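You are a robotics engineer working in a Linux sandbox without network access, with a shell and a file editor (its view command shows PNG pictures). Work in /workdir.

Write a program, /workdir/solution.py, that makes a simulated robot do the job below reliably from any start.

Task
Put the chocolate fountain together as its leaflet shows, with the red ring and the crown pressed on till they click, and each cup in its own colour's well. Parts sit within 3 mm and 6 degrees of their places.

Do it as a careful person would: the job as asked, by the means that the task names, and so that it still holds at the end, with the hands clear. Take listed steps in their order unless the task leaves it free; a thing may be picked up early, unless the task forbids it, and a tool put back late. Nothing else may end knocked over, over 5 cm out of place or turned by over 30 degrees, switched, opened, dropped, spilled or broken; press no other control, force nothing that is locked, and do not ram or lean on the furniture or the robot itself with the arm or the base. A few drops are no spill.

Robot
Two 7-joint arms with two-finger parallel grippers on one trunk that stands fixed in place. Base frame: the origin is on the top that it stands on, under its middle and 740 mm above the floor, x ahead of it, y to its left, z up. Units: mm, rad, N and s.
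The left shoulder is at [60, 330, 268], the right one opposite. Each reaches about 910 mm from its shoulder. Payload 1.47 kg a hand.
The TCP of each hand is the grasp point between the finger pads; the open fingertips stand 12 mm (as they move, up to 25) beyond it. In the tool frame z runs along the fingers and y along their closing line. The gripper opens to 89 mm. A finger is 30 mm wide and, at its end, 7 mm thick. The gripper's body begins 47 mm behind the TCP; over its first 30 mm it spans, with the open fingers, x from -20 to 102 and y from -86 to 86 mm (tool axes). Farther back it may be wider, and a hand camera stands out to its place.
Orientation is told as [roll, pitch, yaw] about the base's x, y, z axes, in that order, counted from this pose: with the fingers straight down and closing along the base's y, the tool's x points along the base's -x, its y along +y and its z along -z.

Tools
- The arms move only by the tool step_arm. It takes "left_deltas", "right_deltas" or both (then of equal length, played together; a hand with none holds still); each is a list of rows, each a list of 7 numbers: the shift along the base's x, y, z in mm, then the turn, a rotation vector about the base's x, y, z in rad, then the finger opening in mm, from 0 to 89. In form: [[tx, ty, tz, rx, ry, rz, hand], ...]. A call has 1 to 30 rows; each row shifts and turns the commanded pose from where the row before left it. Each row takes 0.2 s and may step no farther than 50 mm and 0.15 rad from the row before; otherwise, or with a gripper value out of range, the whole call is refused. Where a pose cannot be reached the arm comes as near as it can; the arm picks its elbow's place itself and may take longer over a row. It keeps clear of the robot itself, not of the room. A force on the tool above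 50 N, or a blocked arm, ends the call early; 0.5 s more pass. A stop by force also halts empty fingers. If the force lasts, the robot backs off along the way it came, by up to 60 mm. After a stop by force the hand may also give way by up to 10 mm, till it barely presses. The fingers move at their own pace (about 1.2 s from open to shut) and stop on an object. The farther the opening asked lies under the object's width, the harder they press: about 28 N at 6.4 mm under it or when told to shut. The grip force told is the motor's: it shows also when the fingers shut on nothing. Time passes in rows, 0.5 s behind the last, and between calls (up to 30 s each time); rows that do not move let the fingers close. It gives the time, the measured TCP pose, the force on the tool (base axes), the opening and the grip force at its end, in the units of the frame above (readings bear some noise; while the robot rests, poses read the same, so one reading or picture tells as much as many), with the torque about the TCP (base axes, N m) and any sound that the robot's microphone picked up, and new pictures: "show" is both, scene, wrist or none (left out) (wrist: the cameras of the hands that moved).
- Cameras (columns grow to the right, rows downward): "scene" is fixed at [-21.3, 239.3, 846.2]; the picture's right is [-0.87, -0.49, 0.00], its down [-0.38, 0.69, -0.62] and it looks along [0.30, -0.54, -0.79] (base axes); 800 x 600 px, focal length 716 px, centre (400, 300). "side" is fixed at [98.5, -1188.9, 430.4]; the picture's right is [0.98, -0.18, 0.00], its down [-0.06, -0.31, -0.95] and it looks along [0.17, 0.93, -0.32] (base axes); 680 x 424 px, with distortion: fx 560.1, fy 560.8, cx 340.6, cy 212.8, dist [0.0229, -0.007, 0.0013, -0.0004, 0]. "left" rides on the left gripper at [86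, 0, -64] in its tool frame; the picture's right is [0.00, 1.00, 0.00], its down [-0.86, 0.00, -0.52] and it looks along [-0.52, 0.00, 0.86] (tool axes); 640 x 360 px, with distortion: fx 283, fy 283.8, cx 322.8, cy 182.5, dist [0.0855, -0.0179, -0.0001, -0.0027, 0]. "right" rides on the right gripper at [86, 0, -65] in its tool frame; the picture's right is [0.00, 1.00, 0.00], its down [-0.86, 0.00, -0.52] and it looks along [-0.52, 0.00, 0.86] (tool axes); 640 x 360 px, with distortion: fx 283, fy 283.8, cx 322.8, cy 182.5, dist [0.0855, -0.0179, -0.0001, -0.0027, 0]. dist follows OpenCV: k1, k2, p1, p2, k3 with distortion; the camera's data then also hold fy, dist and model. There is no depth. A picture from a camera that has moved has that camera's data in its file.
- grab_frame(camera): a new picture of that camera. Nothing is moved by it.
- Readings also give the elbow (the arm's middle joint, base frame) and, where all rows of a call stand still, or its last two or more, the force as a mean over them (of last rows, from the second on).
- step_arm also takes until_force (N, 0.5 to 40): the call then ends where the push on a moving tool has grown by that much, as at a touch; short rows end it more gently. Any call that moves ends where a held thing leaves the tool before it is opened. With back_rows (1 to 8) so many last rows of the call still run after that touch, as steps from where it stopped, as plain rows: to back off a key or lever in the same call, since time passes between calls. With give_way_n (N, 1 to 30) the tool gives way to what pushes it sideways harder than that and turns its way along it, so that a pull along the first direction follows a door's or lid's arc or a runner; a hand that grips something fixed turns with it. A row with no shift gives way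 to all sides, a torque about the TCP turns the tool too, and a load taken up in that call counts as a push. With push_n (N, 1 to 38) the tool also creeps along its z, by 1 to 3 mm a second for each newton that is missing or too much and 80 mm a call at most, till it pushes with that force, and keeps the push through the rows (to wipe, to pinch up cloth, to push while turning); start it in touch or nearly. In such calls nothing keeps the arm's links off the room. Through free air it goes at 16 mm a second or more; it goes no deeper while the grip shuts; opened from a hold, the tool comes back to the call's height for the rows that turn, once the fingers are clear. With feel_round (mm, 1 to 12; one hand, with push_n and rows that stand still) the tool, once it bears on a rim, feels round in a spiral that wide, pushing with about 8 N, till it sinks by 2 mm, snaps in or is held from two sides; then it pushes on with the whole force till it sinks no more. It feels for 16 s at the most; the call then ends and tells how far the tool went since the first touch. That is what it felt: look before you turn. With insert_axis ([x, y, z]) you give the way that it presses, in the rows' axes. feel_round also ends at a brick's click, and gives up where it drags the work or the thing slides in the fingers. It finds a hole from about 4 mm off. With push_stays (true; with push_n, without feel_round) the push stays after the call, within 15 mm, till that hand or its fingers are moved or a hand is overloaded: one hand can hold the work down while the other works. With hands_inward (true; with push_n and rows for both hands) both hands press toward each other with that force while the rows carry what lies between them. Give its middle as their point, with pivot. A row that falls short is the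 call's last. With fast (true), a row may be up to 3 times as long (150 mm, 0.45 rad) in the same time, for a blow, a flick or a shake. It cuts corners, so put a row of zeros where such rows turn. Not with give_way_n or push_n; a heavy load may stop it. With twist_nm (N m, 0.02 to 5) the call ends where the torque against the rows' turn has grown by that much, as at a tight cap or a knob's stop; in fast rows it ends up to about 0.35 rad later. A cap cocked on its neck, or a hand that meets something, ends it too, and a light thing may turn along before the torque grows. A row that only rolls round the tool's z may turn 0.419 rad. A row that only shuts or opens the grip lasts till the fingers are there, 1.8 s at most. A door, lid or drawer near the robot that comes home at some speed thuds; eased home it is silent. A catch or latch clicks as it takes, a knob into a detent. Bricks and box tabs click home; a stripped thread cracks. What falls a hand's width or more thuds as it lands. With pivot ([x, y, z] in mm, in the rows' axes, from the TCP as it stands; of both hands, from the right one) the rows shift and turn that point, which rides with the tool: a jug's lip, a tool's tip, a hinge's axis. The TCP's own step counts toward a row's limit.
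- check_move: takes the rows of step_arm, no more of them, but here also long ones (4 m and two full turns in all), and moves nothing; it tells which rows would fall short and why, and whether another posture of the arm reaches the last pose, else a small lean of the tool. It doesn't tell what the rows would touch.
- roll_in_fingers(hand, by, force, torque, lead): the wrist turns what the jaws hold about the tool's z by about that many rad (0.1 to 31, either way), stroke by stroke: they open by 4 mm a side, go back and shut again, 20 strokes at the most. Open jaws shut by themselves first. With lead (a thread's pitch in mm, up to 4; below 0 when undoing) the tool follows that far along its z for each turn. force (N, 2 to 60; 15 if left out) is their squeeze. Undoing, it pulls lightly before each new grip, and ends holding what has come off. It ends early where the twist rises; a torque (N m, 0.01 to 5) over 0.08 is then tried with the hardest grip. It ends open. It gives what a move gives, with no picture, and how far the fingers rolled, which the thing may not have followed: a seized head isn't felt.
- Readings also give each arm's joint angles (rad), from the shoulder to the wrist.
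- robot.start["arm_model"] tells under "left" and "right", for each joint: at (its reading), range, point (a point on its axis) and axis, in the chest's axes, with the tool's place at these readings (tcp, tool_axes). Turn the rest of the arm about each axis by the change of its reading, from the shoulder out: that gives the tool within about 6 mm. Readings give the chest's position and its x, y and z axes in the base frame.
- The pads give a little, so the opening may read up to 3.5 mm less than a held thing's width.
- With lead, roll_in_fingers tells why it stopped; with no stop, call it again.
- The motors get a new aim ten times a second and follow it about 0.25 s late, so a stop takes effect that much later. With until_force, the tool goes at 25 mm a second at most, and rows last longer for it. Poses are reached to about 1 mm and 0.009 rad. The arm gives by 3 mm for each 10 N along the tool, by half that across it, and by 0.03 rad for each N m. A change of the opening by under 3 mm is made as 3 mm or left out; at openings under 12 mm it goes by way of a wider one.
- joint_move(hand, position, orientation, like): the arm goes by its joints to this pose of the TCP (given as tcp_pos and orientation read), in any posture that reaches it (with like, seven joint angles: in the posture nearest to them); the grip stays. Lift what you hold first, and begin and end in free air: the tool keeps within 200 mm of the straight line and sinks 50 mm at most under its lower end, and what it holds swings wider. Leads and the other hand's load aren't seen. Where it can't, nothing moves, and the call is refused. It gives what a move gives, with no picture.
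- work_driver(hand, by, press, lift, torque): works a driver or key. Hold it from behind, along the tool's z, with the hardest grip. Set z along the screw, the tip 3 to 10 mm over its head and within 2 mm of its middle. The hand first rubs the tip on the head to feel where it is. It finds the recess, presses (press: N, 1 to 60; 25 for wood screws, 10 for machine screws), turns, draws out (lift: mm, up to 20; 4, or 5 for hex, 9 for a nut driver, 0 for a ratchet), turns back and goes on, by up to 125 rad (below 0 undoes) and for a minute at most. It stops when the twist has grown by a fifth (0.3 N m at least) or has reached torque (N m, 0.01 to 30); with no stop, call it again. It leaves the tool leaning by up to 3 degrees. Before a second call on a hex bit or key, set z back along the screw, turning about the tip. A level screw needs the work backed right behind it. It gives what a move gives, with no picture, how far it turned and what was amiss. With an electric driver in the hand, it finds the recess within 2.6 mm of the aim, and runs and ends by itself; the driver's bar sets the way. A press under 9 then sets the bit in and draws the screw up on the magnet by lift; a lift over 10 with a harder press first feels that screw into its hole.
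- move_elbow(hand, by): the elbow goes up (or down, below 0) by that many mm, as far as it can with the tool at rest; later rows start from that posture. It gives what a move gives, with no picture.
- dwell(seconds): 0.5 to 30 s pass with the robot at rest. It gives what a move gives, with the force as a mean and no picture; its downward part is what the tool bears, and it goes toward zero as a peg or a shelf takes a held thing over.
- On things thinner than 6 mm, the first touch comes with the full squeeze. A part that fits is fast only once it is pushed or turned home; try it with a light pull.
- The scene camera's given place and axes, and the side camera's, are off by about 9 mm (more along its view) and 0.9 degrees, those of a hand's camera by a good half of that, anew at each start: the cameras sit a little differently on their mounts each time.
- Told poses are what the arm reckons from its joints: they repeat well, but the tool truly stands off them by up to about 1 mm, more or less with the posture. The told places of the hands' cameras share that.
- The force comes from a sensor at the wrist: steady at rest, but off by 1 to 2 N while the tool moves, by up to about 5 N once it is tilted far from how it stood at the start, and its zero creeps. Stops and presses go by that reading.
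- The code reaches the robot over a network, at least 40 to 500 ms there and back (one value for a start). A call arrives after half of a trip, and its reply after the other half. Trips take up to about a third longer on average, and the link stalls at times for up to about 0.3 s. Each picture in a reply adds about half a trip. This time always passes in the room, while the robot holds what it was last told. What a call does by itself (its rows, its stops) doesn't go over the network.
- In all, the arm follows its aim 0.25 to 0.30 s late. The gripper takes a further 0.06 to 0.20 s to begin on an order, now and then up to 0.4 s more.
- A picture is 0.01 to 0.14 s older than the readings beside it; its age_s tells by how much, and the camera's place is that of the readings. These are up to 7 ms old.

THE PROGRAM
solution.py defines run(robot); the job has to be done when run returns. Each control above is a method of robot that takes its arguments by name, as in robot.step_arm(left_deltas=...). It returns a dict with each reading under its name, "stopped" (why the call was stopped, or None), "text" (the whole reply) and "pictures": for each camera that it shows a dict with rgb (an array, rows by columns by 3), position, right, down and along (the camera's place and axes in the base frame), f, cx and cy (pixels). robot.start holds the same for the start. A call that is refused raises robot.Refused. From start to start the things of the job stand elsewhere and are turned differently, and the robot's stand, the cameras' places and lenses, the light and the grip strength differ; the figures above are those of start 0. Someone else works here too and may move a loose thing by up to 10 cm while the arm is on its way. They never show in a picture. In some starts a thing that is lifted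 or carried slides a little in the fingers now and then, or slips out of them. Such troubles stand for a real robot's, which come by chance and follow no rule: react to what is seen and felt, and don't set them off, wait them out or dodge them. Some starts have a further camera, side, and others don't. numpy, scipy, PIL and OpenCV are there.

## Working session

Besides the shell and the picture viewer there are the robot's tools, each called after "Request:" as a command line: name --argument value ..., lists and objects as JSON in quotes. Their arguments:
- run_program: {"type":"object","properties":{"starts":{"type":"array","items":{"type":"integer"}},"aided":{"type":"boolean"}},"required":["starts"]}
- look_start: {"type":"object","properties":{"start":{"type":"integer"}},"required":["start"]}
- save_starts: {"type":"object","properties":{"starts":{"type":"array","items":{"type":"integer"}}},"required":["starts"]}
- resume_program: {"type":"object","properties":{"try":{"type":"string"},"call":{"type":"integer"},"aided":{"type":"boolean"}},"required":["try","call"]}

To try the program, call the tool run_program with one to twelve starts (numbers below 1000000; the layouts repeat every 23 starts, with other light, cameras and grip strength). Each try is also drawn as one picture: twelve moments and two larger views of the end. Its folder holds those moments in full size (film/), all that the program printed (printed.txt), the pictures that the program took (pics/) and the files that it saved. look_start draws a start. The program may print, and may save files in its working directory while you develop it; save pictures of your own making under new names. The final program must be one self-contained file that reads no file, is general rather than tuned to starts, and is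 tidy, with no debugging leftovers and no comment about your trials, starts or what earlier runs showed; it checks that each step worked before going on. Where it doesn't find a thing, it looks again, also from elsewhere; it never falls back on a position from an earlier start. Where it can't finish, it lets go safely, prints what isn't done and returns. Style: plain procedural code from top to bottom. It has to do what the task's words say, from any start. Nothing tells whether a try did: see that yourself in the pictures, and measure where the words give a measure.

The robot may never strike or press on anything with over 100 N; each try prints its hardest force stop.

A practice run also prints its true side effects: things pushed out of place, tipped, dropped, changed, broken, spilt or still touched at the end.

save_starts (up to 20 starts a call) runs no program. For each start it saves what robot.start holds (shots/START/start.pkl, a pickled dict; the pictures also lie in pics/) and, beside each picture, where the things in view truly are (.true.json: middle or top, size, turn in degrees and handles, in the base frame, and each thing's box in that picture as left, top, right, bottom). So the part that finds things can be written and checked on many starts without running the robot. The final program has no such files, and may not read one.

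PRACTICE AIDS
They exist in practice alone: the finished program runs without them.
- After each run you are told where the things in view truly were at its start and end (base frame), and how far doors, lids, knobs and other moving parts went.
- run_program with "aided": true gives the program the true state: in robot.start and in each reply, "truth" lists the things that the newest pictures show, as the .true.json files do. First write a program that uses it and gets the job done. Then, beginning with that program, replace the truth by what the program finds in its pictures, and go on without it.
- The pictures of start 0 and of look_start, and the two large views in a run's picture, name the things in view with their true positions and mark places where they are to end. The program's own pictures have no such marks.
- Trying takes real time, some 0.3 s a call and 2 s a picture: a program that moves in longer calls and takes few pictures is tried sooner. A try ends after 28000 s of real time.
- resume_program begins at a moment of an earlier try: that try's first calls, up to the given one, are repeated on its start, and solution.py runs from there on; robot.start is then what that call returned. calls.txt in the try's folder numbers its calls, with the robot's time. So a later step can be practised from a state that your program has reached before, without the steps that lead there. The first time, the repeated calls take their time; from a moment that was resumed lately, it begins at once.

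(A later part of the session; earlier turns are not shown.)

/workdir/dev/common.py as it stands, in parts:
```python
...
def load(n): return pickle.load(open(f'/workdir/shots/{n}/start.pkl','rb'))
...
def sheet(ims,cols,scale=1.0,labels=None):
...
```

Request:
run_program --starts '[101,102,103,104,105,106,107,108,109,110,111,112]'

```text
start 101: the program ran to its end; ended at 1561 s after 870 calls; force stops 0; side effects: none; picture: runs/024_start101/film.png
truly, at the start (base frame, mm): fountain base middle [317.0, -288.0, 44.0], turned -90.0 degrees; fountain bowl middle [271.0, -99.0, 14.0], turned -86.0 degrees; fountain auger middle [295.0, -427.0, 61.0], turned -122.0 degrees; fountain tower middle [396.0, -478.0, 68.0], turned 4.0 degrees; large fountain tier middle [178.0, -510.0, 14.0], turned -163.0 degrees; medium fountain tier middle [472.0, -119.0, 14.0], turned -89.0 degrees; small fountain tier middle [468.0, -238.0, 14.0], turned -92.0 degrees; topping cup middle [394.0, -552.0, 17.0], turned 13.0 degrees; topping cup middle [471.0, -464.0, 17.0], turned 143.0 degrees; topping cup middle [165.0, -260.0, 17.0], turned -139.0 degrees; sealing ring middle [473.0, -1.0, 5.0], turned 31.0 degrees; fountain crown middle [477.0, -362.0, 12.0], turned -93.0 degrees; salad oil bottle middle [770.0, 30.0, 259.0], turned 170.0 degrees; lid middle [770.0, 30.0, 354.0], turned 170.0 degrees; bee guard middle [462.0, 120.0, 7.0], turned -90.0 degrees; feeder flower middle [406.0, 112.0, 5.0], turned -39.0 degrees
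truly, at the end (base frame, mm): fountain base middle [317.0, -288.0, 44.0], turned -90.0 degrees; fountain bowl middle [345.0, -288.0, 64.0], turned -144.0 degrees; fountain auger middle [345.0, -288.0, 137.0], turned -90.0 degrees; fountain tower middle [345.0, -288.0, 122.0], turned 45.0 degrees; large fountain tier middle [345.0, -288.0, 108.0], turned -94.0 degrees; medium fountain tier middle [345.0, -288.0, 138.0], turned -122.0 degrees; small fountain tier middle [346.0, -289.0, 166.0], turned -81.0 degrees; topping cup middle [273.0, -227.0, 27.0], turned 42.0 degrees; topping cup middle [251.0, -288.0, 27.0], turned 108.0 degrees; topping cup middle [273.0, -349.0, 27.0], turned 77.0 degrees; sealing ring middle [344.0, -288.0, 71.0], turned -7.0 degrees; fountain crown middle [345.0, -288.0, 194.0], turned -61.0 degrees; fountain leaflet middle [628.0, -374.0, 133.0], turned -90.0 degrees; feeder flower middle [405.0, 294.0, 5.0], turned -90.0 degrees; bee guard middle [462.0, 285.0, 7.0], turned -90.0 degrees; feeder flower middle [405.0, 233.0, 5.0], turned -73.0 degrees
truly, parts that move: spinner basket turns from 0 (shut) to 360 (open) degrees: 0 at the start, 0 to 0 on the way, 0 at the end
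All parts are seen in their places

start 102: the program ran to its end; ended at 1038 s after 602 calls; force stops 0; side effects: none; picture: runs/024_start102/film.png
truly, at the start (base frame, mm): fountain base middle [223.0, -287.0, 44.0], turned -87.0 degrees; fountain bowl middle [235.0, -91.0, 14.0], turned 87.0 degrees; fountain auger middle [310.0, -528.0, 61.0], turned -82.0 degrees; fountain tower middle [391.0, -549.0, 68.0], turned -168.0 degrees; large fountain tier middle [189.0, -558.0, 14.0], turned 134.0 degrees; medium fountain tier middle [364.0, -115.0, 14.0], turned -89.0 degrees; small fountain tier middle [409.0, -253.0, 14.0], turned 90.0 degrees; topping cup middle [82.0, -422.0, 17.0], turned 8.0 degrees; topping cup middle [412.0, -472.0, 17.0], turned 63.0 degrees; topping cup middle [265.0, -414.0, 17.0], turned -85.0 degrees; sealing ring middle [511.0, -124.0, 5.0], turned -115.0 degrees; fountain crown middle [400.0, -372.0, 12.0], turned -158.0 degrees; salad oil bottle middle [720.0, -20.0, 259.0], turned 170.0 degrees; spinner crank middle [714.0, -200.0, 288.0], turned to 0.0 degrees (shut 0.0, open 360.0); lid middle [720.0, -20.0, 354.0], turned 170.0 degrees; bee guard middle [412.0, 70.0, 7.0], turned -90.0 degrees
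truly, at the end (base frame, mm): fountain base middle [268.0, -293.0, 44.0], turned -100.0 degrees; fountain bowl middle [295.0, -298.0, 64.0], turned 96.0 degrees; fountain auger middle [295.0, -297.0, 137.0], turned -40.0 degrees; fountain tower middle [295.0, -298.0, 122.0], turned -149.0 degrees; large fountain tier middle [295.0, -298.0, 108.0], turned -147.0 degrees; medium fountain tier middle [295.0, -298.0, 138.0], turned -120.0 degrees; small fountain tier middle [295.0, -298.0, 166.0], turned 88.0 degrees; topping cup middle [234.0, -225.0, 27.0], turned -172.0 degrees; topping cup middle [202.0, -281.0, 27.0], turned 84.0 degrees; topping cup middle [213.0, -344.0, 27.0], turned -65.0 degrees; sealing ring middle [295.0, -297.0, 71.0], turned -109.0 degrees; fountain crown middle [295.0, -298.0, 194.0], turned -162.0 degrees; ant moat middle [350.0, 405.0, 11.0], turned -90.0 degrees; feeder basin middle [245.0, 300.0, 12.0], turned -90.0 degrees; fountain leaflet middle [584.0, -430.0, 133.0], turned -90.0 degrees; feeder leaflet middle [584.0, 410.0, 133.0], turned -90.0 degrees
truly, parts that move: spinner crank turns from 0 (shut) to 360 (open) degrees: 0 at the start, 0 to 0 on the way, 0 at the end
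All parts are seen in their places

start 103: the program ran to its end; ended at 1023 s after 631 calls; force stops 0; side effects: none; picture: runs/024_start103/film.png
truly, at the start (base frame, mm): fountain base middle [245.0, -400.0, 44.0], turned -85.0 degrees; fountain bowl middle [98.0, -183.0, 14.0], turned 75.0 degrees; fountain auger middle [339.0, -669.0, 61.0], turned -67.0 degrees; fountain tower middle [114.0, -641.0, 68.0], turned -180.0 degrees; large fountain tier middle [7.0, -520.0, 14.0], turned -89.0 degrees; medium fountain tier middle [266.0, -223.0, 14.0], turned -99.0 degrees; small fountain tier middle [452.0, -161.0, 14.0], turned 62.0 degrees; topping cup middle [387.0, -411.0, 17.0], turned 66.0 degrees; topping cup middle [364.0, -597.0, 17.0], turned -10.0 degrees; topping cup middle [387.0, -506.0, 17.0], turned 91.0 degrees; sealing ring middle [276.0, -98.0, 5.0], turned 135.0 degrees; fountain crown middle [257.0, -575.0, 12.0], turned -28.0 degrees; lid middle [670.0, -70.0, 354.0], turned 170.0 degrees; salad oil bottle middle [670.0, -70.0, 259.0], turned 170.0 degrees; bee guard middle [362.0, 20.0, 7.0], turned -90.0 degrees; spinner crank middle [664.0, -250.0, 288.0], turned to 0.0 degrees (shut 0.0, open 360.0)
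truly, at the end (base frame, mm): fountain base middle [244.0, -439.0, 44.0], turned -98.0 degrees; fountain bowl middle [270.0, -443.0, 64.0], turned -5.0 degrees; fountain auger middle [270.0, -443.0, 137.0], turned -38.0 degrees; fountain tower middle [270.0, -443.0, 122.0], turned -126.0 degrees; large fountain tier middle [270.0, -443.0, 108.0], turned -50.0 degrees; medium fountain tier middle [270.0, -443.0, 138.0], turned -159.0 degrees; small fountain tier middle [270.0, -443.0, 166.0], turned 17.0 degrees; topping cup middle [208.0, -373.0, 27.0], turned 57.0 degrees; topping cup middle [178.0, -429.0, 27.0], turned 31.0 degrees; topping cup middle [191.0, -493.0, 27.0], turned 80.0 degrees; sealing ring middle [271.0, -443.0, 71.0], turned 56.0 degrees; fountain crown middle [270.0, -443.0, 194.0], turned -39.0 degrees; fountain leaflet middle [534.0, -480.0, 133.0], turned -90.0 degrees; ant moat middle [300.0, 355.0, 11.0], turned -90.0 degrees; feeder leaflet middle [534.0, 360.0, 133.0], turned -90.0 degrees; feeder basin middle [195.0, 250.0, 12.0], turned -90.0 degrees
truly, parts that move: spinner crank turns from 0 (shut) to 360 (open) degrees: 0 at the start, 0 to 0 on the way, 0 at the end
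All parts are seen in their places

start 104: the program ran to its end; ended at 914 s after 622 calls; force stops 1, the hardest at 61 N; side effects: none; picture: runs/024_start104/film.png
truly, at the start (base frame, mm): fountain base middle [240.0, -328.0, 44.0], turned -84.0 degrees; fountain bowl middle [174.0, -132.0, 14.0], turned 7.0 degrees; fountain auger middle [314.0, -622.0, 61.0], turned -76.0 degrees; fountain tower middle [411.0, -496.0, 68.0], turned 28.0 degrees; large fountain tier middle [164.0, -494.0, 14.0], turned -84.0 degrees; medium fountain tier middle [458.0, -125.0, 14.0], turned 161.0 degrees; small fountain tier middle [422.0, -264.0, 14.0], turned -79.0 degrees; topping cup middle [400.0, -580.0, 17.0], turned 92.0 degrees; topping cup middle [342.0, -179.0, 17.0], turned 131.0 degrees; topping cup middle [274.0, -486.0, 17.0], turned -133.0 degrees; sealing ring middle [326.0, -8.0, 5.0], turned -122.0 degrees; fountain crown middle [422.0, -407.0, 12.0], turned 169.0 degrees; lid middle [720.0, -20.0, 354.0], turned 170.0 degrees; salad oil bottle middle [720.0, -20.0, 259.0], turned 170.0 degrees; fountain leaflet middle [584.0, -430.0, 133.0], turned -90.0 degrees; spinner crank middle [714.0, -200.0, 288.0], turned to 0.0 degrees (shut 0.0, open 360.0)
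truly, at the end (base frame, mm): fountain base middle [281.0, -340.0, 44.0], turned -84.0 degrees; fountain bowl middle [307.0, -337.0, 64.0], turned -77.0 degrees; fountain auger middle [308.0, -337.0, 137.0], turned -24.0 degrees; fountain tower middle [308.0, -337.0, 122.0], turned 34.0 degrees; large fountain tier middle [308.0, -338.0, 108.0], turned -39.0 degrees; medium fountain tier middle [309.0, -338.0, 138.0], turned 138.0 degrees; small fountain tier middle [308.0, -337.0, 166.0], turned -86.0 degrees; topping cup middle [231.0, -284.0, 27.0], turned 133.0 degrees; topping cup middle [214.0, -346.0, 27.0], turned 62.0 degrees; topping cup middle [241.0, -404.0, 27.0], turned -103.0 degrees; sealing ring middle [308.0, -337.0, 72.0], turned -175.0 degrees; fountain crown middle [308.0, -337.0, 194.0], turned -178.0 degrees; ant moat middle [350.0, 405.0, 11.0], turned -90.0 degrees; fountain leaflet middle [584.0, -430.0, 133.0], turned -90.0 degrees; feeder basin middle [245.0, 300.0, 12.0], turned -90.0 degrees; feeder leaflet middle [584.0, 410.0, 133.0], turned -90.0 degrees
truly, parts that move: spinner crank turns from 0 (shut) to 360 (open) degrees: 0 at the start, 0 to 0 on the way, 0 at the end
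All parts are seen in their places

start 105: the program ran to its end; ended at 893 s after 608 calls; force stops 0; side effects: none; picture: runs/024_start105/film.png
truly, at the start (base frame, mm): fountain base middle [226.0, -325.0, 44.0], turned -91.0 degrees; fountain bowl middle [209.0, -128.0, 14.0], turned -174.0 degrees; fountain auger middle [365.0, -616.0, 61.0], turned -114.0 degrees; fountain tower middle [335.0, -524.0, 68.0], turned 26.0 degrees; large fountain tier middle [142.0, -536.0, 14.0], turned 162.0 degrees; medium fountain tier middle [356.0, -133.0, 14.0], turned 15.0 degrees; small fountain tier middle [407.0, -334.0, 14.0], turned -125.0 degrees; topping cup middle [270.0, -618.0, 17.0], turned -78.0 degrees; topping cup middle [365.0, -434.0, 17.0], turned 7.0 degrees; topping cup middle [255.0, -535.0, 17.0], turned 21.0 degrees; sealing ring middle [349.0, -20.0, 5.0], turned -119.0 degrees; fountain crown middle [526.0, -149.0, 12.0], turned -104.0 degrees; lid middle [720.0, -20.0, 354.0], turned 170.0 degrees; salad oil bottle middle [720.0, -20.0, 259.0], turned 170.0 degrees; spinner crank middle [714.0, -200.0, 288.0], turned to 0.0 degrees (shut 0.0, open 360.0); bee guard middle [412.0, 70.0, 7.0], turned -90.0 degrees
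truly, at the end (base frame, mm): fountain base middle [265.0, -312.0, 44.0], turned -69.0 degrees; fountain bowl middle [290.0, -303.0, 64.0], turned -176.0 degrees; fountain auger middle [290.0, -302.0, 137.0], turned -7.0 degrees; fountain tower middle [290.0, -302.0, 122.0], turned 84.0 degrees; large fountain tier middle [291.0, -303.0, 108.0], turned -131.0 degrees; medium fountain tier middle [290.0, -303.0, 138.0], turned -7.0 degrees; small fountain tier middle [290.0, -302.0, 166.0], turned -118.0 degrees; topping cup middle [201.0, -271.0, 27.0], turned 83.0 degrees; topping cup middle [204.0, -337.0, 27.0], turned 58.0 degrees; topping cup middle [245.0, -385.0, 27.0], turned 53.0 degrees; sealing ring middle [290.0, -302.0, 72.0], turned -116.0 degrees; fountain crown middle [290.0, -302.0, 194.0], turned -56.0 degrees; ant moat middle [350.0, 405.0, 11.0], turned -90.0 degrees; fountain leaflet middle [577.0, -418.0, 133.0], turned -91.0 degrees; feeder basin middle [245.0, 300.0, 12.0], turned -90.0 degrees; feeder leaflet middle [584.0, 410.0, 133.0], turned -90.0 degrees
truly, parts that move: spinner crank turns from 0 (shut) to 360 (open) degrees: 0 at the start, 0 to 0 on the way, 0 at the end
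All parts are seen in their places

start 106: the program ran to its end; ended at 772 s after 516 calls; force stops 0; side effects: none; picture: runs/024_start106/film.png
truly, at the start (base frame, mm): fountain base middle [303.0, -131.0, 44.0], turned -93.0 degrees; fountain bowl middle [184.0, 86.0, 14.0], turned -58.0 degrees; fountain auger middle [369.0, -445.0, 61.0], turned -93.0 degrees; fountain tower middle [458.0, -273.0, 68.0], turned 1.0 degrees; large fountain tier middle [260.0, -377.0, 14.0], turned 56.0 degrees; medium fountain tier middle [433.0, 49.0, 14.0], turned -8.0 degrees; small fountain tier middle [461.0, -86.0, 14.0], turned -117.0 degrees; topping cup middle [477.0, -405.0, 17.0], turned -16.0 degrees; topping cup middle [377.0, -313.0, 17.0], turned 132.0 degrees; topping cup middle [98.0, -143.0, 17.0], turned 53.0 degrees; sealing ring middle [517.0, 152.0, 5.0], turned -40.0 degrees; fountain crown middle [469.0, -187.0, 12.0], turned 92.0 degrees; spinner crank middle [764.0, -50.0, 288.0], turned to 0.0 degrees (shut 0.0, open 360.0); salad oil bottle middle [770.0, 130.0, 259.0], turned 170.0 degrees; lid middle [770.0, 130.0, 354.0], turned 170.0 degrees; bee guard middle [462.0, 220.0, 7.0], turned -90.0 degrees
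truly, at the end (base frame, mm): fountain base middle [303.0, -131.0, 44.0], turned -93.0 degrees; fountain bowl middle [330.0, -132.0, 64.0], turned -107.0 degrees; fountain auger middle [330.0, -132.0, 137.0], turned -32.0 degrees; fountain tower middle [329.0, -132.0, 122.0], turned 41.0 degrees; large fountain tier middle [329.0, -132.0, 108.0], turned 95.0 degrees; medium fountain tier middle [329.0, -132.0, 138.0], turned -8.0 degrees; small fountain tier middle [329.0, -132.0, 166.0], turned -106.0 degrees; topping cup middle [261.0, -68.0, 27.0], turned 15.0 degrees; topping cup middle [236.0, -127.0, 27.0], turned 163.0 degrees; topping cup middle [255.0, -189.0, 27.0], turned -18.0 degrees; sealing ring middle [330.0, -132.0, 71.0], turned -50.0 degrees; fountain crown middle [329.0, -132.0, 194.0], turned 132.0 degrees; feeder basin middle [295.0, 450.0, 12.0], turned -90.0 degrees; feeder flower middle [405.0, 394.0, 5.0], turned -90.0 degrees; perch ring middle [280.0, 280.0, 12.0], turned -90.0 degrees; feeder flower middle [405.0, 333.0, 5.0], turned -73.0 degrees
truly, parts that move: spinner crank turns from 0 (shut) to 360 (open) degrees: 0 at the start, 0 to 0 on the way, 0 at the end
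All parts are seen in their places

start 107: the program ran to its end; ended at 1149 s after 673 calls; force stops 0; side effects: none; picture: runs/024_start107/film.png
truly, at the start (base frame, mm): fountain base middle [241.0, -65.0, 44.0], turned 1.0 degrees; fountain bowl middle [188.0, 118.0, 14.0], turned -95.0 degrees; fountain auger middle [418.0, -247.0, 61.0], turned -93.0 degrees; fountain tower middle [444.0, -325.0, 68.0], turned -117.0 degrees; large fountain tier middle [210.0, -252.0, 14.0], turned -63.0 degrees; medium fountain tier middle [457.0, 116.0, 14.0], turned -114.0 degrees; small fountain tier middle [444.0, -21.0, 14.0], turned -87.0 degrees; topping cup middle [196.0, -358.0, 17.0], turned 89.0 degrees; topping cup middle [378.0, -108.0, 17.0], turned 162.0 degrees; topping cup middle [359.0, -242.0, 17.0], turned -148.0 degrees; sealing ring middle [317.0, 145.0, 5.0], turned -123.0 degrees; fountain crown middle [449.0, -169.0, 12.0], turned 4.0 degrees; fountain leaflet middle [630.0, -171.0, 133.0], turned -92.0 degrees
truly, at the end (base frame, mm): fountain base middle [241.0, -65.0, 44.0], turned 1.0 degrees; fountain bowl middle [241.0, -38.0, 64.0], turned -115.0 degrees; fountain auger middle [241.0, -38.0, 137.0], turned -60.0 degrees; fountain tower middle [241.0, -38.0, 122.0], turned -48.0 degrees; large fountain tier middle [241.0, -39.0, 108.0], turned -3.0 degrees; medium fountain tier middle [241.0, -39.0, 138.0], turned -95.0 degrees; small fountain tier middle [241.0, -39.0, 166.0], turned -62.0 degrees; topping cup middle [182.0, -111.0, 27.0], turned 71.0 degrees; topping cup middle [243.0, -131.0, 27.0], turned -171.0 degrees; topping cup middle [303.0, -109.0, 27.0], turned -126.0 degrees; sealing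 ring middle [241.0, -38.0, 71.0], turned -175.0 degrees; fountain crown middle [241.0, -38.0, 194.0], turned -4.0 degrees; perch ring middle [280.0, 380.0, 12.0], turned -90.0 degrees; feeder flower middle [405.0, 433.0, 5.0], turned -73.0 degrees; feeder basin middle [295.0, 550.0, 12.0], turned -90.0 degrees; feeder flower middle [405.0, 372.0, 5.0], turned -56.0 degrees
truly, parts that move: spinner crank turns from 0 (shut) to 360 (open) degrees: 0 at the start, 0 to 0 on the way, 0 at the end; spinner basket turns from 0 (shut) to 360 (open) degrees: 0 at the start, 0 to 0 on the way, 0 at the end
All parts are seen in their places

start 108: the program ran to its end; ended at 1090 s after 714 calls; force stops 0; side effects: none; picture: runs/024_start108/film.png
truly, at the start (base frame, mm): fountain base middle [274.0, -262.0, 44.0], turned -93.0 degrees; fountain bowl middle [139.0, -71.0, 14.0], turned -14.0 degrees; fountain auger middle [498.0, -468.0, 61.0], turned -122.0 degrees; fountain tower middle [436.0, -539.0, 68.0], turned -110.0 degrees; large fountain tier middle [185.0, -441.0, 14.0], turned -13.0 degrees; medium fountain tier middle [456.0, -212.0, 14.0], turned -175.0 degrees; small fountain tier middle [550.0, -99.0, 14.0], turned -178.0 degrees; topping cup middle [342.0, -467.0, 17.0], turned 179.0 degrees; topping cup middle [451.0, -385.0, 17.0], turned 113.0 degrees; topping cup middle [308.0, -551.0, 17.0], turned 27.0 degrees; sealing ring middle [324.0, -8.0, 5.0], turned -28.0 degrees; fountain crown middle [443.0, -310.0, 12.0], turned -159.0 degrees; feeder flower middle [406.0, 112.0, 5.0], turned -39.0 degrees; fountain leaflet middle [634.0, -380.0, 133.0], turned -90.0 degrees; bee guard middle [462.0, 120.0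, 7.0], turned -90.0 degrees; spinner crank middle [764.0, -150.0, 288.0], turned to 0.0 degrees (shut 0.0, open 360.0)
truly, at the end (base frame, mm): fountain base middle [274.0, -262.0, 44.0], turned -93.0 degrees; fountain bowl middle [301.0, -263.0, 64.0], turned -34.0 degrees; fountain auger middle [301.0, -263.0, 137.0], turned -94.0 degrees; fountain tower middle [301.0, -263.0, 122.0], turned -50.0 degrees; large fountain tier middle [301.0, -263.0, 108.0], turned 17.0 degrees; medium fountain tier middle [301.0, -264.0, 138.0], turned -165.0 degrees; small fountain tier middle [301.0, -263.0, 166.0], turned 132.0 degrees; topping cup middle [232.0, -200.0, 27.0], turned -126.0 degrees; topping cup middle [208.0, -259.0, 27.0], turned 122.0 degrees; topping cup middle [226.0, -321.0, 27.0], turned 66.0 degrees; sealing ring middle [301.0, -263.0, 71.0], turned -100.0 degrees; fountain crown middle [301.0, -263.0, 194.0], turned -161.0 degrees; feeder basin middle [295.0, 350.0, 12.0], turned -90.0 degrees; ant moat middle [400.0, 455.0, 11.0], turned -90.0 degrees; feeder flower middle [405.0, 294.0, 5.0], turned -90.0 degrees; bee guard middle [462.0, 285.0, 7.0], turned -90.0 degrees
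truly, parts that move: spinner crank turns from 0 (shut) to 360 (open) degrees: 0 at the start, 0 to 0 on the way, 0 at the end
All parts are seen in their places

start 109: the program ran to its end; ended at 1100 s after 697 calls; force stops 0; side effects: none; picture: runs/024_start109/film.png
truly, at the start (base frame, mm): fountain base middle [260.0, -292.0, 44.0], turned -79.0 degrees; fountain bowl middle [133.0, -83.0, 14.0], turned -95.0 degrees; fountain auger middle [371.0, -564.0, 61.0], turned -107.0 degrees; fountain tower middle [441.0, -454.0, 68.0], turned 162.0 degrees; large fountain tier middle [267.0, -514.0, 14.0], turned 173.0 degrees; medium fountain tier middle [460.0, -51.0, 14.0], turned 18.0 degrees; small fountain tier middle [446.0, -176.0, 14.0], turned -152.0 degrees; topping cup middle [363.0, -471.0, 17.0], turned -90.0 degrees; topping cup middle [479.0, -525.0, 17.0], turned 177.0 degrees; topping cup middle [418.0, -325.0, 17.0], turned -33.0 degrees; sealing ring middle [271.0, -35.0, 5.0], turned -32.0 degrees; fountain crown middle [135.0, -472.0, 12.0], turned 102.0 degrees; fountain leaflet middle [634.0, -380.0, 133.0], turned -90.0 degrees; feeder flower middle [406.0, 112.0, 5.0], turned -39.0 degrees; bee guard middle [462.0, 120.0, 7.0], turned -90.0 degrees; feeder flower middle [405.0, 172.0, 5.0], turned -56.0 degrees
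truly, at the end (base frame, mm): fountain base middle [277.0, -286.0, 44.0], turned -77.0 degrees; fountain bowl middle [303.0, -280.0, 64.0], turned -155.0 degrees; fountain auger middle [303.0, -280.0, 137.0], turned -77.0 degrees; fountain tower middle [303.0, -280.0, 122.0], turned -177.0 degrees; large fountain tier middle [304.0, -279.0, 108.0], turned -141.0 degrees; medium fountain tier middle [303.0, -279.0, 138.0], turned 7.0 degrees; small fountain tier middle [304.0, -279.0, 166.0], turned 163.0 degrees; topping cup middle [220.0, -236.0, 27.0], turned -3.0 degrees; topping cup middle [212.0, -301.0, 27.0], turned -152.0 degrees; topping cup middle [247.0, -355.0, 27.0], turned -37.0 degrees; sealing ring middle [303.0, -280.0, 71.0], turned -41.0 degrees; fountain crown middle [303.0, -280.0, 194.0], turned 140.0 degrees; feeder basin middle [295.0, 350.0, 12.0], turned -90.0 degrees; ant moat middle [400.0, 455.0, 11.0], turned -90.0 degrees; feeder flower middle [405.0, 294.0, 5.0], turned -90.0 degrees; fountain leaflet middle [634.0, -380.0, 133.0], turned -90.0 degrees
truly, parts that move: spinner crank turns from 0 (shut) to 360 (open) degrees: 0 at the start, 0 to 0 on the way, 0 at the end
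All parts are seen in their places

start 110: the program ran to its end; ended at 845 s after 604 calls; force stops 0; side effects: none; picture: runs/024_start110/film.png
truly, at the start (base frame, mm): fountain base middle [240.0, -135.0, 44.0], turned 0.0 degrees; fountain bowl middle [178.0, 103.0, 14.0], turned -82.0 degrees; fountain auger middle [365.0, -418.0, 61.0], turned -101.0 degrees; fountain tower middle [428.0, -458.0, 68.0], turned -73.0 degrees; large fountain tier middle [195.0, -334.0, 14.0], turned -105.0 degrees; medium fountain tier middle [447.0, -23.0, 14.0], turned -83.0 degrees; small fountain tier middle [396.0, -125.0, 14.0], turned -86.0 degrees; topping cup middle [388.0, -322.0, 17.0], turned -50.0 degrees; topping cup middle [463.0, -310.0, 17.0], turned 23.0 degrees; topping cup middle [257.0, -460.0, 17.0], turned -30.0 degrees; sealing ring middle [296.0, 163.0, 5.0], turned -107.0 degrees; fountain crown middle [432.0, -213.0, 12.0], turned -114.0 degrees; fountain leaflet middle [634.0, -280.0, 133.0], turned -90.0 degrees; feeder flower middle [406.0, 212.0, 5.0], turned -39.0 degrees; bee guard middle [462.0, 220.0, 7.0], turned -90.0 degrees; lid middle [770.0, 130.0, 354.0], turned 170.0 degrees
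truly, at the end (base frame, mm): fountain base middle [240.0, -135.0, 44.0], turned 0.0 degrees; fountain bowl middle [240.0, -108.0, 64.0], turned -92.0 degrees; fountain auger middle [240.0, -108.0, 137.0], turned -59.0 degrees; fountain tower middle [240.0, -108.0, 122.0], turned -2.0 degrees; large fountain tier middle [240.0, -108.0, 108.0], turned -74.0 degrees; medium fountain tier middle [241.0, -108.0, 138.0], turned -63.0 degrees; small fountain tier middle [239.0, -107.0, 166.0], turned -56.0 degrees; topping cup middle [179.0, -180.0, 27.0], turned -11.0 degrees; topping cup middle [240.0, -201.0, 27.0], turned 82.0 degrees; topping cup middle [300.0, -180.0, 27.0], turned 20.0 degrees; sealing ring middle [240.0, -108.0, 71.0], turned -152.0 degrees; fountain crown middle [240.0, -108.0, 194.0], turned -67.0 degrees; feeder flower middle [405.0, 394.0, 5.0], turned -90.0 degrees; perch ring middle [280.0, 280.0, 12.0], turned -90.0 degrees; feeder flower middle [405.0, 333.0, 5.0], turned -73.0 degrees; bee guard middle [462.0, 385.0, 7.0], turned -90.0 degrees
All parts are seen in their places

start 111: the program ran to its end; ended at 1635 s after 790 calls; force stops 1, the hardest at 55 N; side effects: none; picture: runs/024_start111/film.png
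truly, at the start (base frame, mm): fountain base middle [248.0, -320.0, 44.0], turned -90.0 degrees; fountain bowl middle [47.0, -176.0, 14.0], turned 41.0 degrees; fountain auger middle [296.0, -534.0, 61.0], turned -106.0 degrees; fountain tower middle [399.0, -544.0, 68.0], turned 108.0 degrees; large fountain tier middle [142.0, -504.0, 14.0], turned 164.0 degrees; medium fountain tier middle [359.0, -167.0, 14.0], turned -1.0 degrees; small fountain tier middle [471.0, -129.0, 14.0], turned 116.0 degrees; topping cup middle [323.0, -611.0, 17.0], turned -163.0 degrees; topping cup middle [301.0, -466.0, 17.0], turned 141.0 degrees; topping cup middle [234.0, -608.0, 17.0], turned 167.0 degrees; sealing ring middle [249.0, -140.0, 5.0], turned 89.0 degrees; fountain crown middle [419.0, -409.0, 12.0], turned -120.0 degrees; lid middle [720.0, -20.0, 354.0], turned 170.0 degrees; salad oil bottle middle [720.0, -20.0, 259.0], turned 170.0 degrees; spinner crank middle [714.0, -200.0, 288.0], turned to 0.0 degrees (shut 0.0, open 360.0); bee guard middle [412.0, 70.0, 7.0], turned -90.0 degrees
truly, at the end (base frame, mm): fountain base middle [271.0, -293.0, 44.0], turned -101.0 degrees; fountain bowl middle [298.0, -298.0, 64.0], turned -33.0 degrees; fountain auger middle [297.0, -298.0, 137.0], turned -40.0 degrees; fountain tower middle [298.0, -297.0, 122.0], turned -92.0 degrees; large fountain tier middle [298.0, -298.0, 108.0], turned -130.0 degrees; medium fountain tier middle [298.0, -297.0, 138.0], turned -2.0 degrees; small fountain tier middle [298.0, -297.0, 166.0], turned 96.0 degrees; topping cup middle [239.0, -225.0, 27.0], turned -124.0 degrees; topping cup middle [206.0, -280.0, 27.0], turned -159.0 degrees; topping cup middle [216.0, -343.0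, 27.0], turned -128.0 degrees; sealing ring middle [297.0, -298.0, 71.0], turned 49.0 degrees; fountain crown middle [298.0, -297.0, 194.0], turned -93.0 degrees; feeder basin middle [245.0, 300.0, 12.0], turned -90.0 degrees; fountain leaflet middle [584.0, -430.0, 133.0], turned -90.0 degrees; feeder leaflet middle [584.0, 410.0, 133.0], turned -90.0 degrees; feeder flower middle [355.0, 244.0, 5.0], turned -90.0 degrees
truly, parts that move: spinner crank turns from 0 (shut) to 360 (open) degrees: 0 at the start, 0 to 0 on the way, 0 at the end
All parts are seen in their places

start 112: the program ran to its end; ended at 1402 s after 786 calls; force stops 0; side effects: none; picture: runs/024_start112/film.png
truly, at the start (base frame, mm): fountain base middle [298.0, -270.0, 44.0], turned -90.0 degrees; fountain bowl middle [180.0, -82.0, 14.0], turned 82.0 degrees; fountain auger middle [383.0, -571.0, 61.0], turned -71.0 degrees; fountain tower middle [472.0, -526.0, 68.0], turned 93.0 degrees; large fountain tier middle [211.0, -455.0, 14.0], turned 130.0 degrees; medium fountain tier middle [334.0, -103.0, 14.0], turned -105.0 degrees; small fountain tier middle [469.0, -228.0, 14.0], turned -102.0 degrees; topping cup middle [391.0, -493.0, 17.0], turned 164.0 degrees; topping cup middle [474.0, -402.0, 17.0], turned 86.0 degrees; topping cup middle [120.0, -203.0, 17.0], turned 166.0 degrees; sealing ring middle [370.0, 24.0, 5.0], turned -85.0 degrees; fountain crown middle [464.0, -331.0, 12.0], turned -103.0 degrees; feeder flower middle [406.0, 112.0, 5.0], turned -39.0 degrees; fountain leaflet middle [634.0, -380.0, 133.0], turned -90.0 degrees; bee guard middle [462.0, 120.0, 7.0], turned -90.0 degrees; feeder flower middle [405.0, 172.0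, 5.0], turned -56.0 degrees
truly, at the end (base frame, mm): fountain base middle [294.0, -272.0, 44.0], turned -91.0 degrees; fountain bowl middle [322.0, -272.0, 64.0], turned 11.0 degrees; fountain auger middle [321.0, -272.0, 137.0], turned -31.0 degrees; fountain tower middle [322.0, -272.0, 122.0], turned 141.0 degrees; large fountain tier middle [322.0, -273.0, 108.0], turned 175.0 degrees; medium fountain tier middle [323.0, -272.0, 138.0], turned -160.0 degrees; small fountain tier middle [322.0, -272.0, 166.0], turned -165.0 degrees; topping cup middle [250.0, -211.0, 27.0], turned -147.0 degrees; topping cup middle [228.0, -270.0, 27.0], turned 127.0 degrees; topping cup middle [248.0, -332.0, 27.0], turned 42.0 degrees; sealing ring middle [321.0, -272.0, 71.0], turned 81.0 degrees; fountain crown middle [322.0, -272.0, 194.0], turned -72.0 degrees; feeder basin middle [295.0, 350.0, 12.0], turned -90.0 degrees; feeder flower middle [405.0, 294.0, 5.0], turned -90.0 degrees; fountain leaflet middle [634.0, -380.0, 133.0], turned -90.0 degrees; bee guard middle [462.0, 285.0, 7.0], turned -90.0 degrees
All parts are seen in their places
```

```bash
cd /workdir; cmp solution.py dev/final_v4.py && echo same; ls runs/024_start104 runs/024_start104/film; for s in 101 102 103 104 105 106 107 108 109 110 111 112; do echo "$s: $(cat runs/024_start$s/printed.txt | tr '\n' '|') pics $(ls runs/024_start$s/pics/*.png | wc -l)"; done; grep -v -E "s (step_arm|joint_move)$" runs/024_start1*/calls.txt | head; grep -h -o '"name": "fountain leaflet"[^}]*' shots/13/pics/*.true.json shots/36/pics/*.true.json | head -3; ls runs/024_start104/pics | head -5
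```

```text
same
runs/024_start104:
calls.txt
film
film.png
pics
printed.txt
solution.py

runs/024_start104/film:
00_0s.png
01_36s.png
02_85s.png
03_128s.png
04_165s.png
05_229s.png
06_287s.png
07_401s.png
08_496s.png
09_681s.png
10_796s.png
11_914s.png
101: All parts are seen in their places| pics 179
102: All parts are seen in their places| pics 96
103: All parts are seen in their places| pics 96
104: All parts are seen in their places| pics 96
105: All parts are seen in their places| pics 96
106: All parts are seen in their places| pics 88
107: All parts are seen in their places| pics 137
108: All parts are seen in their places| pics 125
109: All parts are seen in their places| pics 114
110: All parts are seen in their places| pics 90
111: All parts are seen in their places| pics 151
112: All parts are seen in their places| pics 115
000_left.json
000_left.png
000_right.json
000_right.png
000_scene.json
```

View /workdir/runs/024_start104/film.png

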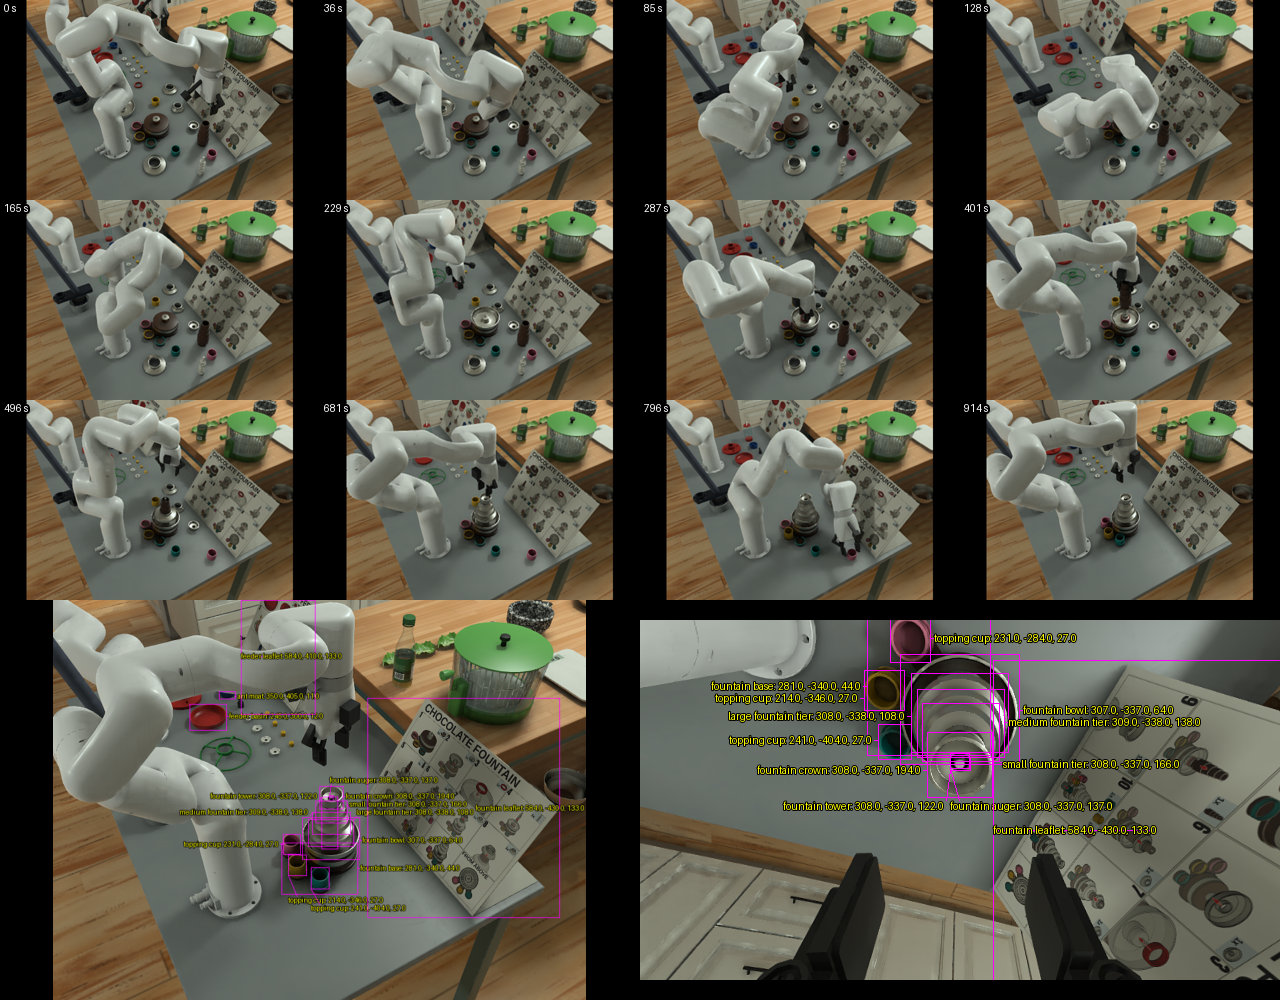

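```bash
cd /workdir/dev && cat > ends.py <<'E'
import sys,glob,json,cv2,numpy as np
# args: run prefix ; crops of the wells in the first study pictures (empty) and in the last (filled)
tiles=[]
for d in sorted(glob.glob('/workdir/runs/'+sys.argv[1]+'*')):
    P=sorted(glob.glob(d+'/pics/*_right.png'),key=lambda p:int(p.split('/')[-1].split('_')[0]))[-3:]
    best=None
    for p in P:
        im=cv2.imread(p); f=np.log(im.astype(np.float32)+12); f-=np.median(f.reshape(-1,3),0); b,g,r=np.moveaxis(f,-1,0)
        a,bb=r-(g+b)/2,0.866*(g-b); h=np.degrees(np.arctan2(bb,a)); s=np.hypot(a,bb)>0.35
        cs=[]
        for hue,w in((-17,10),(47,6),(177,25)):
            m=np.float32(s&(np.abs((h-hue+180)%360-180)<w)); m=cv2.blur(m,(35,35)); _,v,_,c=cv2.minMaxLoc(m); cs.append((v,c))
        sc=min(v for v,_ in cs)-0.001*max(0,np.ptp([c for _,c in cs],axis=0).max()-170)
        if best is None or sc>best[0]: best=(sc,im,np.mean([c for _,c in cs],0))
    _,im,c=best; t=cv2.resize(cv2.getRectSubPix(im,(190,190),tuple(map(float,c))),(340,340),interpolation=cv2.INTER_CUBIC)
    t=np.uint8(255*(t/255)**0.7); cv2.putText(t,d.split('start')[-1],(5,25),0,0.8,(255,255,255),2); tiles.append(t)
tiles+=[0*tiles[0]]*(-len(tiles)%4)
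cv2.imwrite('/tmp/ends.png',np.vstack([np.hstack(tiles[i:i+4]) for i in range(0,len(tiles),4)]))
E
python3 ends.py 024; python3 - <<'E'
import json,glob
for s in (13,36):
    for f in glob.glob(f'/workdir/shots/{s}/**/*.true.json',recursive=True):
        d=json.load(open(f)); d=d if isinstance(d,list) else d.get('things',d)
        for t in d:
            if 'fountain leaflet' in str(t): print(s,t)
E
```

```text
(no output)
```

View /tmp/ends.png

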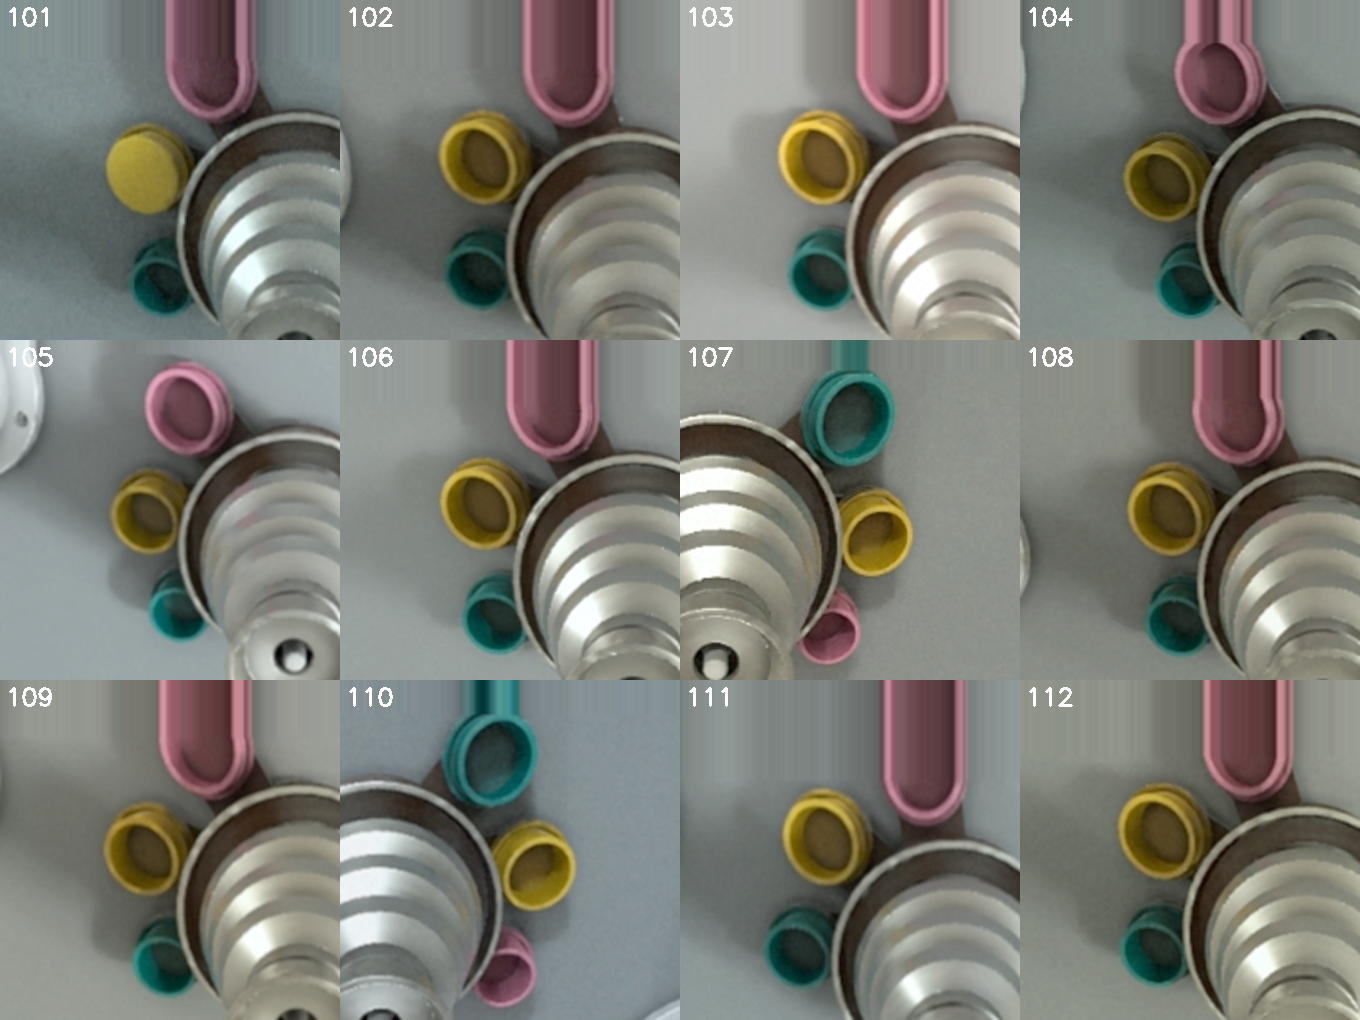

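```bash
cd /workdir/dev && cat > sheet.py <<'E'
import sys,glob,json,cv2,numpy as np
# run, first index, last index, [step], [cols]
d='/workdir/runs/'+sys.argv[1]
P=sorted(glob.glob(d+'/pics/*_right.png'),key=lambda p:int(p.split('/')[-1].split('_')[0]))
def num(p): return int(p.split('/')[-1].split('_')[0])
if len(sys.argv)==2:
    print(' '.join(f"{num(p)}:{','.join(str(int(v)) for v in json.load(open(p[:-4]+'.json'))['position'])}" for p in P)); sys.exit()
want=[int(x) for a in sys.argv[2:] for x in (range(int(a.split('-')[0]),int(a.split('-')[1])+1) if '-' in a else [a])]
T=[]
for p in P:
    if num(p) in want:
        t=cv2.resize(cv2.imread(p),(400,225),interpolation=cv2.INTER_AREA); t=np.uint8(255*(t/255)**0.75); cv2.putText(t,str(num(p)),(5,22),0,0.7,(255,255,255),2); T.append(t)
T+=[0*T[0]]*(-len(T)%4)
cv2.imwrite('/tmp/sheet.png',np.vstack([np.hstack(T[i:i+4]) for i in range(0,len(T),4)]))
E
python3 sheet.py 024_start101 | tr ' ' '\n' | tail -100 | tr '\n' ' '; echo; cat ../runs/024_start101/pics/$(ls ../runs/024_start101/pics | grep right.json | tail -1) | head -c 700
```

```text
297:534,32,109 306:534,33,90 314:429,-303,217 316:428,-303,188 335:427,-305,231 341:429,-303,194 362:381,-429,262 364:382,-429,165 370:381,-429,145 380:420,-246,271 382:419,-247,243 396:418,-245,319 402:461,-535,277 407:461,-536,197 411:462,-534,176 418:431,-290,414 422:431,-290,387 437:430,-290,309 447:93,-527,203 452:95,-527,124 458:95,-527,104 463:190,-626,399 467:351,-626,400 469:271,-546,400 474:270,-305,400 476:351,-466,399 480:190,94,399 482:271,174,400 484:350,94,400 486:271,-66,400 489:191,-465,400 495:350,-145,400 497:191,-226,400 502:302,-366,347 504:429,-305,347 506:315,-209,348 516:207,-594,203 520:206,-592,124 526:208,-593,103 532:425,-321,342 536:429,-318,316 547:429,-317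,297 556:416,-56,203 561:417,-55,125 567:416,-54,104 579:331,-205,342 583:330,-205,314 596:329,-205,307 603:534,-185,204 607:533,-185,126 615:534,-183,103 622:400,-223,342 626:400,-222,314 640:400,-223,335 645:476,-451,193 648:477,-449,114 651:477,-449,93 658:388,-365,331 662:388,-365,304 680:387,-365,353 687:400,-355,325 715:472,-477,246 718:472,-474,166 724:472,-474,146 730:245,-636,399 732:406,-637,399 734:326,-556,400 739:325,-317,400 741:405,-477,400 744:245,83,400 746:325,163,399 748:405,83,399 750:325,-75,399 752:245,-476,399 757:405,-156,400 759:246,-237,399 765:302,-365,356 767:431,-290,355 769:302,-215,356 777:380,-422,135 782:378,-421,54 791:381,-420,34 804:189,-183,135 806:192,-185,85 822:192,-184,125 833:157,-267,246 836:158,-266,166 842:158,-266,146 855:280,-344,247 859:276,-343,199 870:276,-343,236 881:401,-562,245 886:400,-560,166 895:401,-560,145 907:281,-233,246 911:282,-232,199 919:282,-231,234 923:301,-364,355 925:430,-303,356 927:316,-207,356 
{"position": [316.3, -207.9, 356.0], "right": [0.9402, 0.3408, 0.0023], "down": [0.2903, -0.8046, 0.518], "along": [0.1784, -0.4863, -0.8554], "f": 283.0, "cx": 322.8, "cy": 182.5, "fy": 283.8, "dist": [0.0855, -0.0179, -0.0001, -0.0027, 0], "model": "radial", "age_s": 0.102}
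```

```bash
cd /workdir/dev && python3 sheet.py 024_start101 715-724 730-734 741 765-822 925
```

```text
(no output)
```

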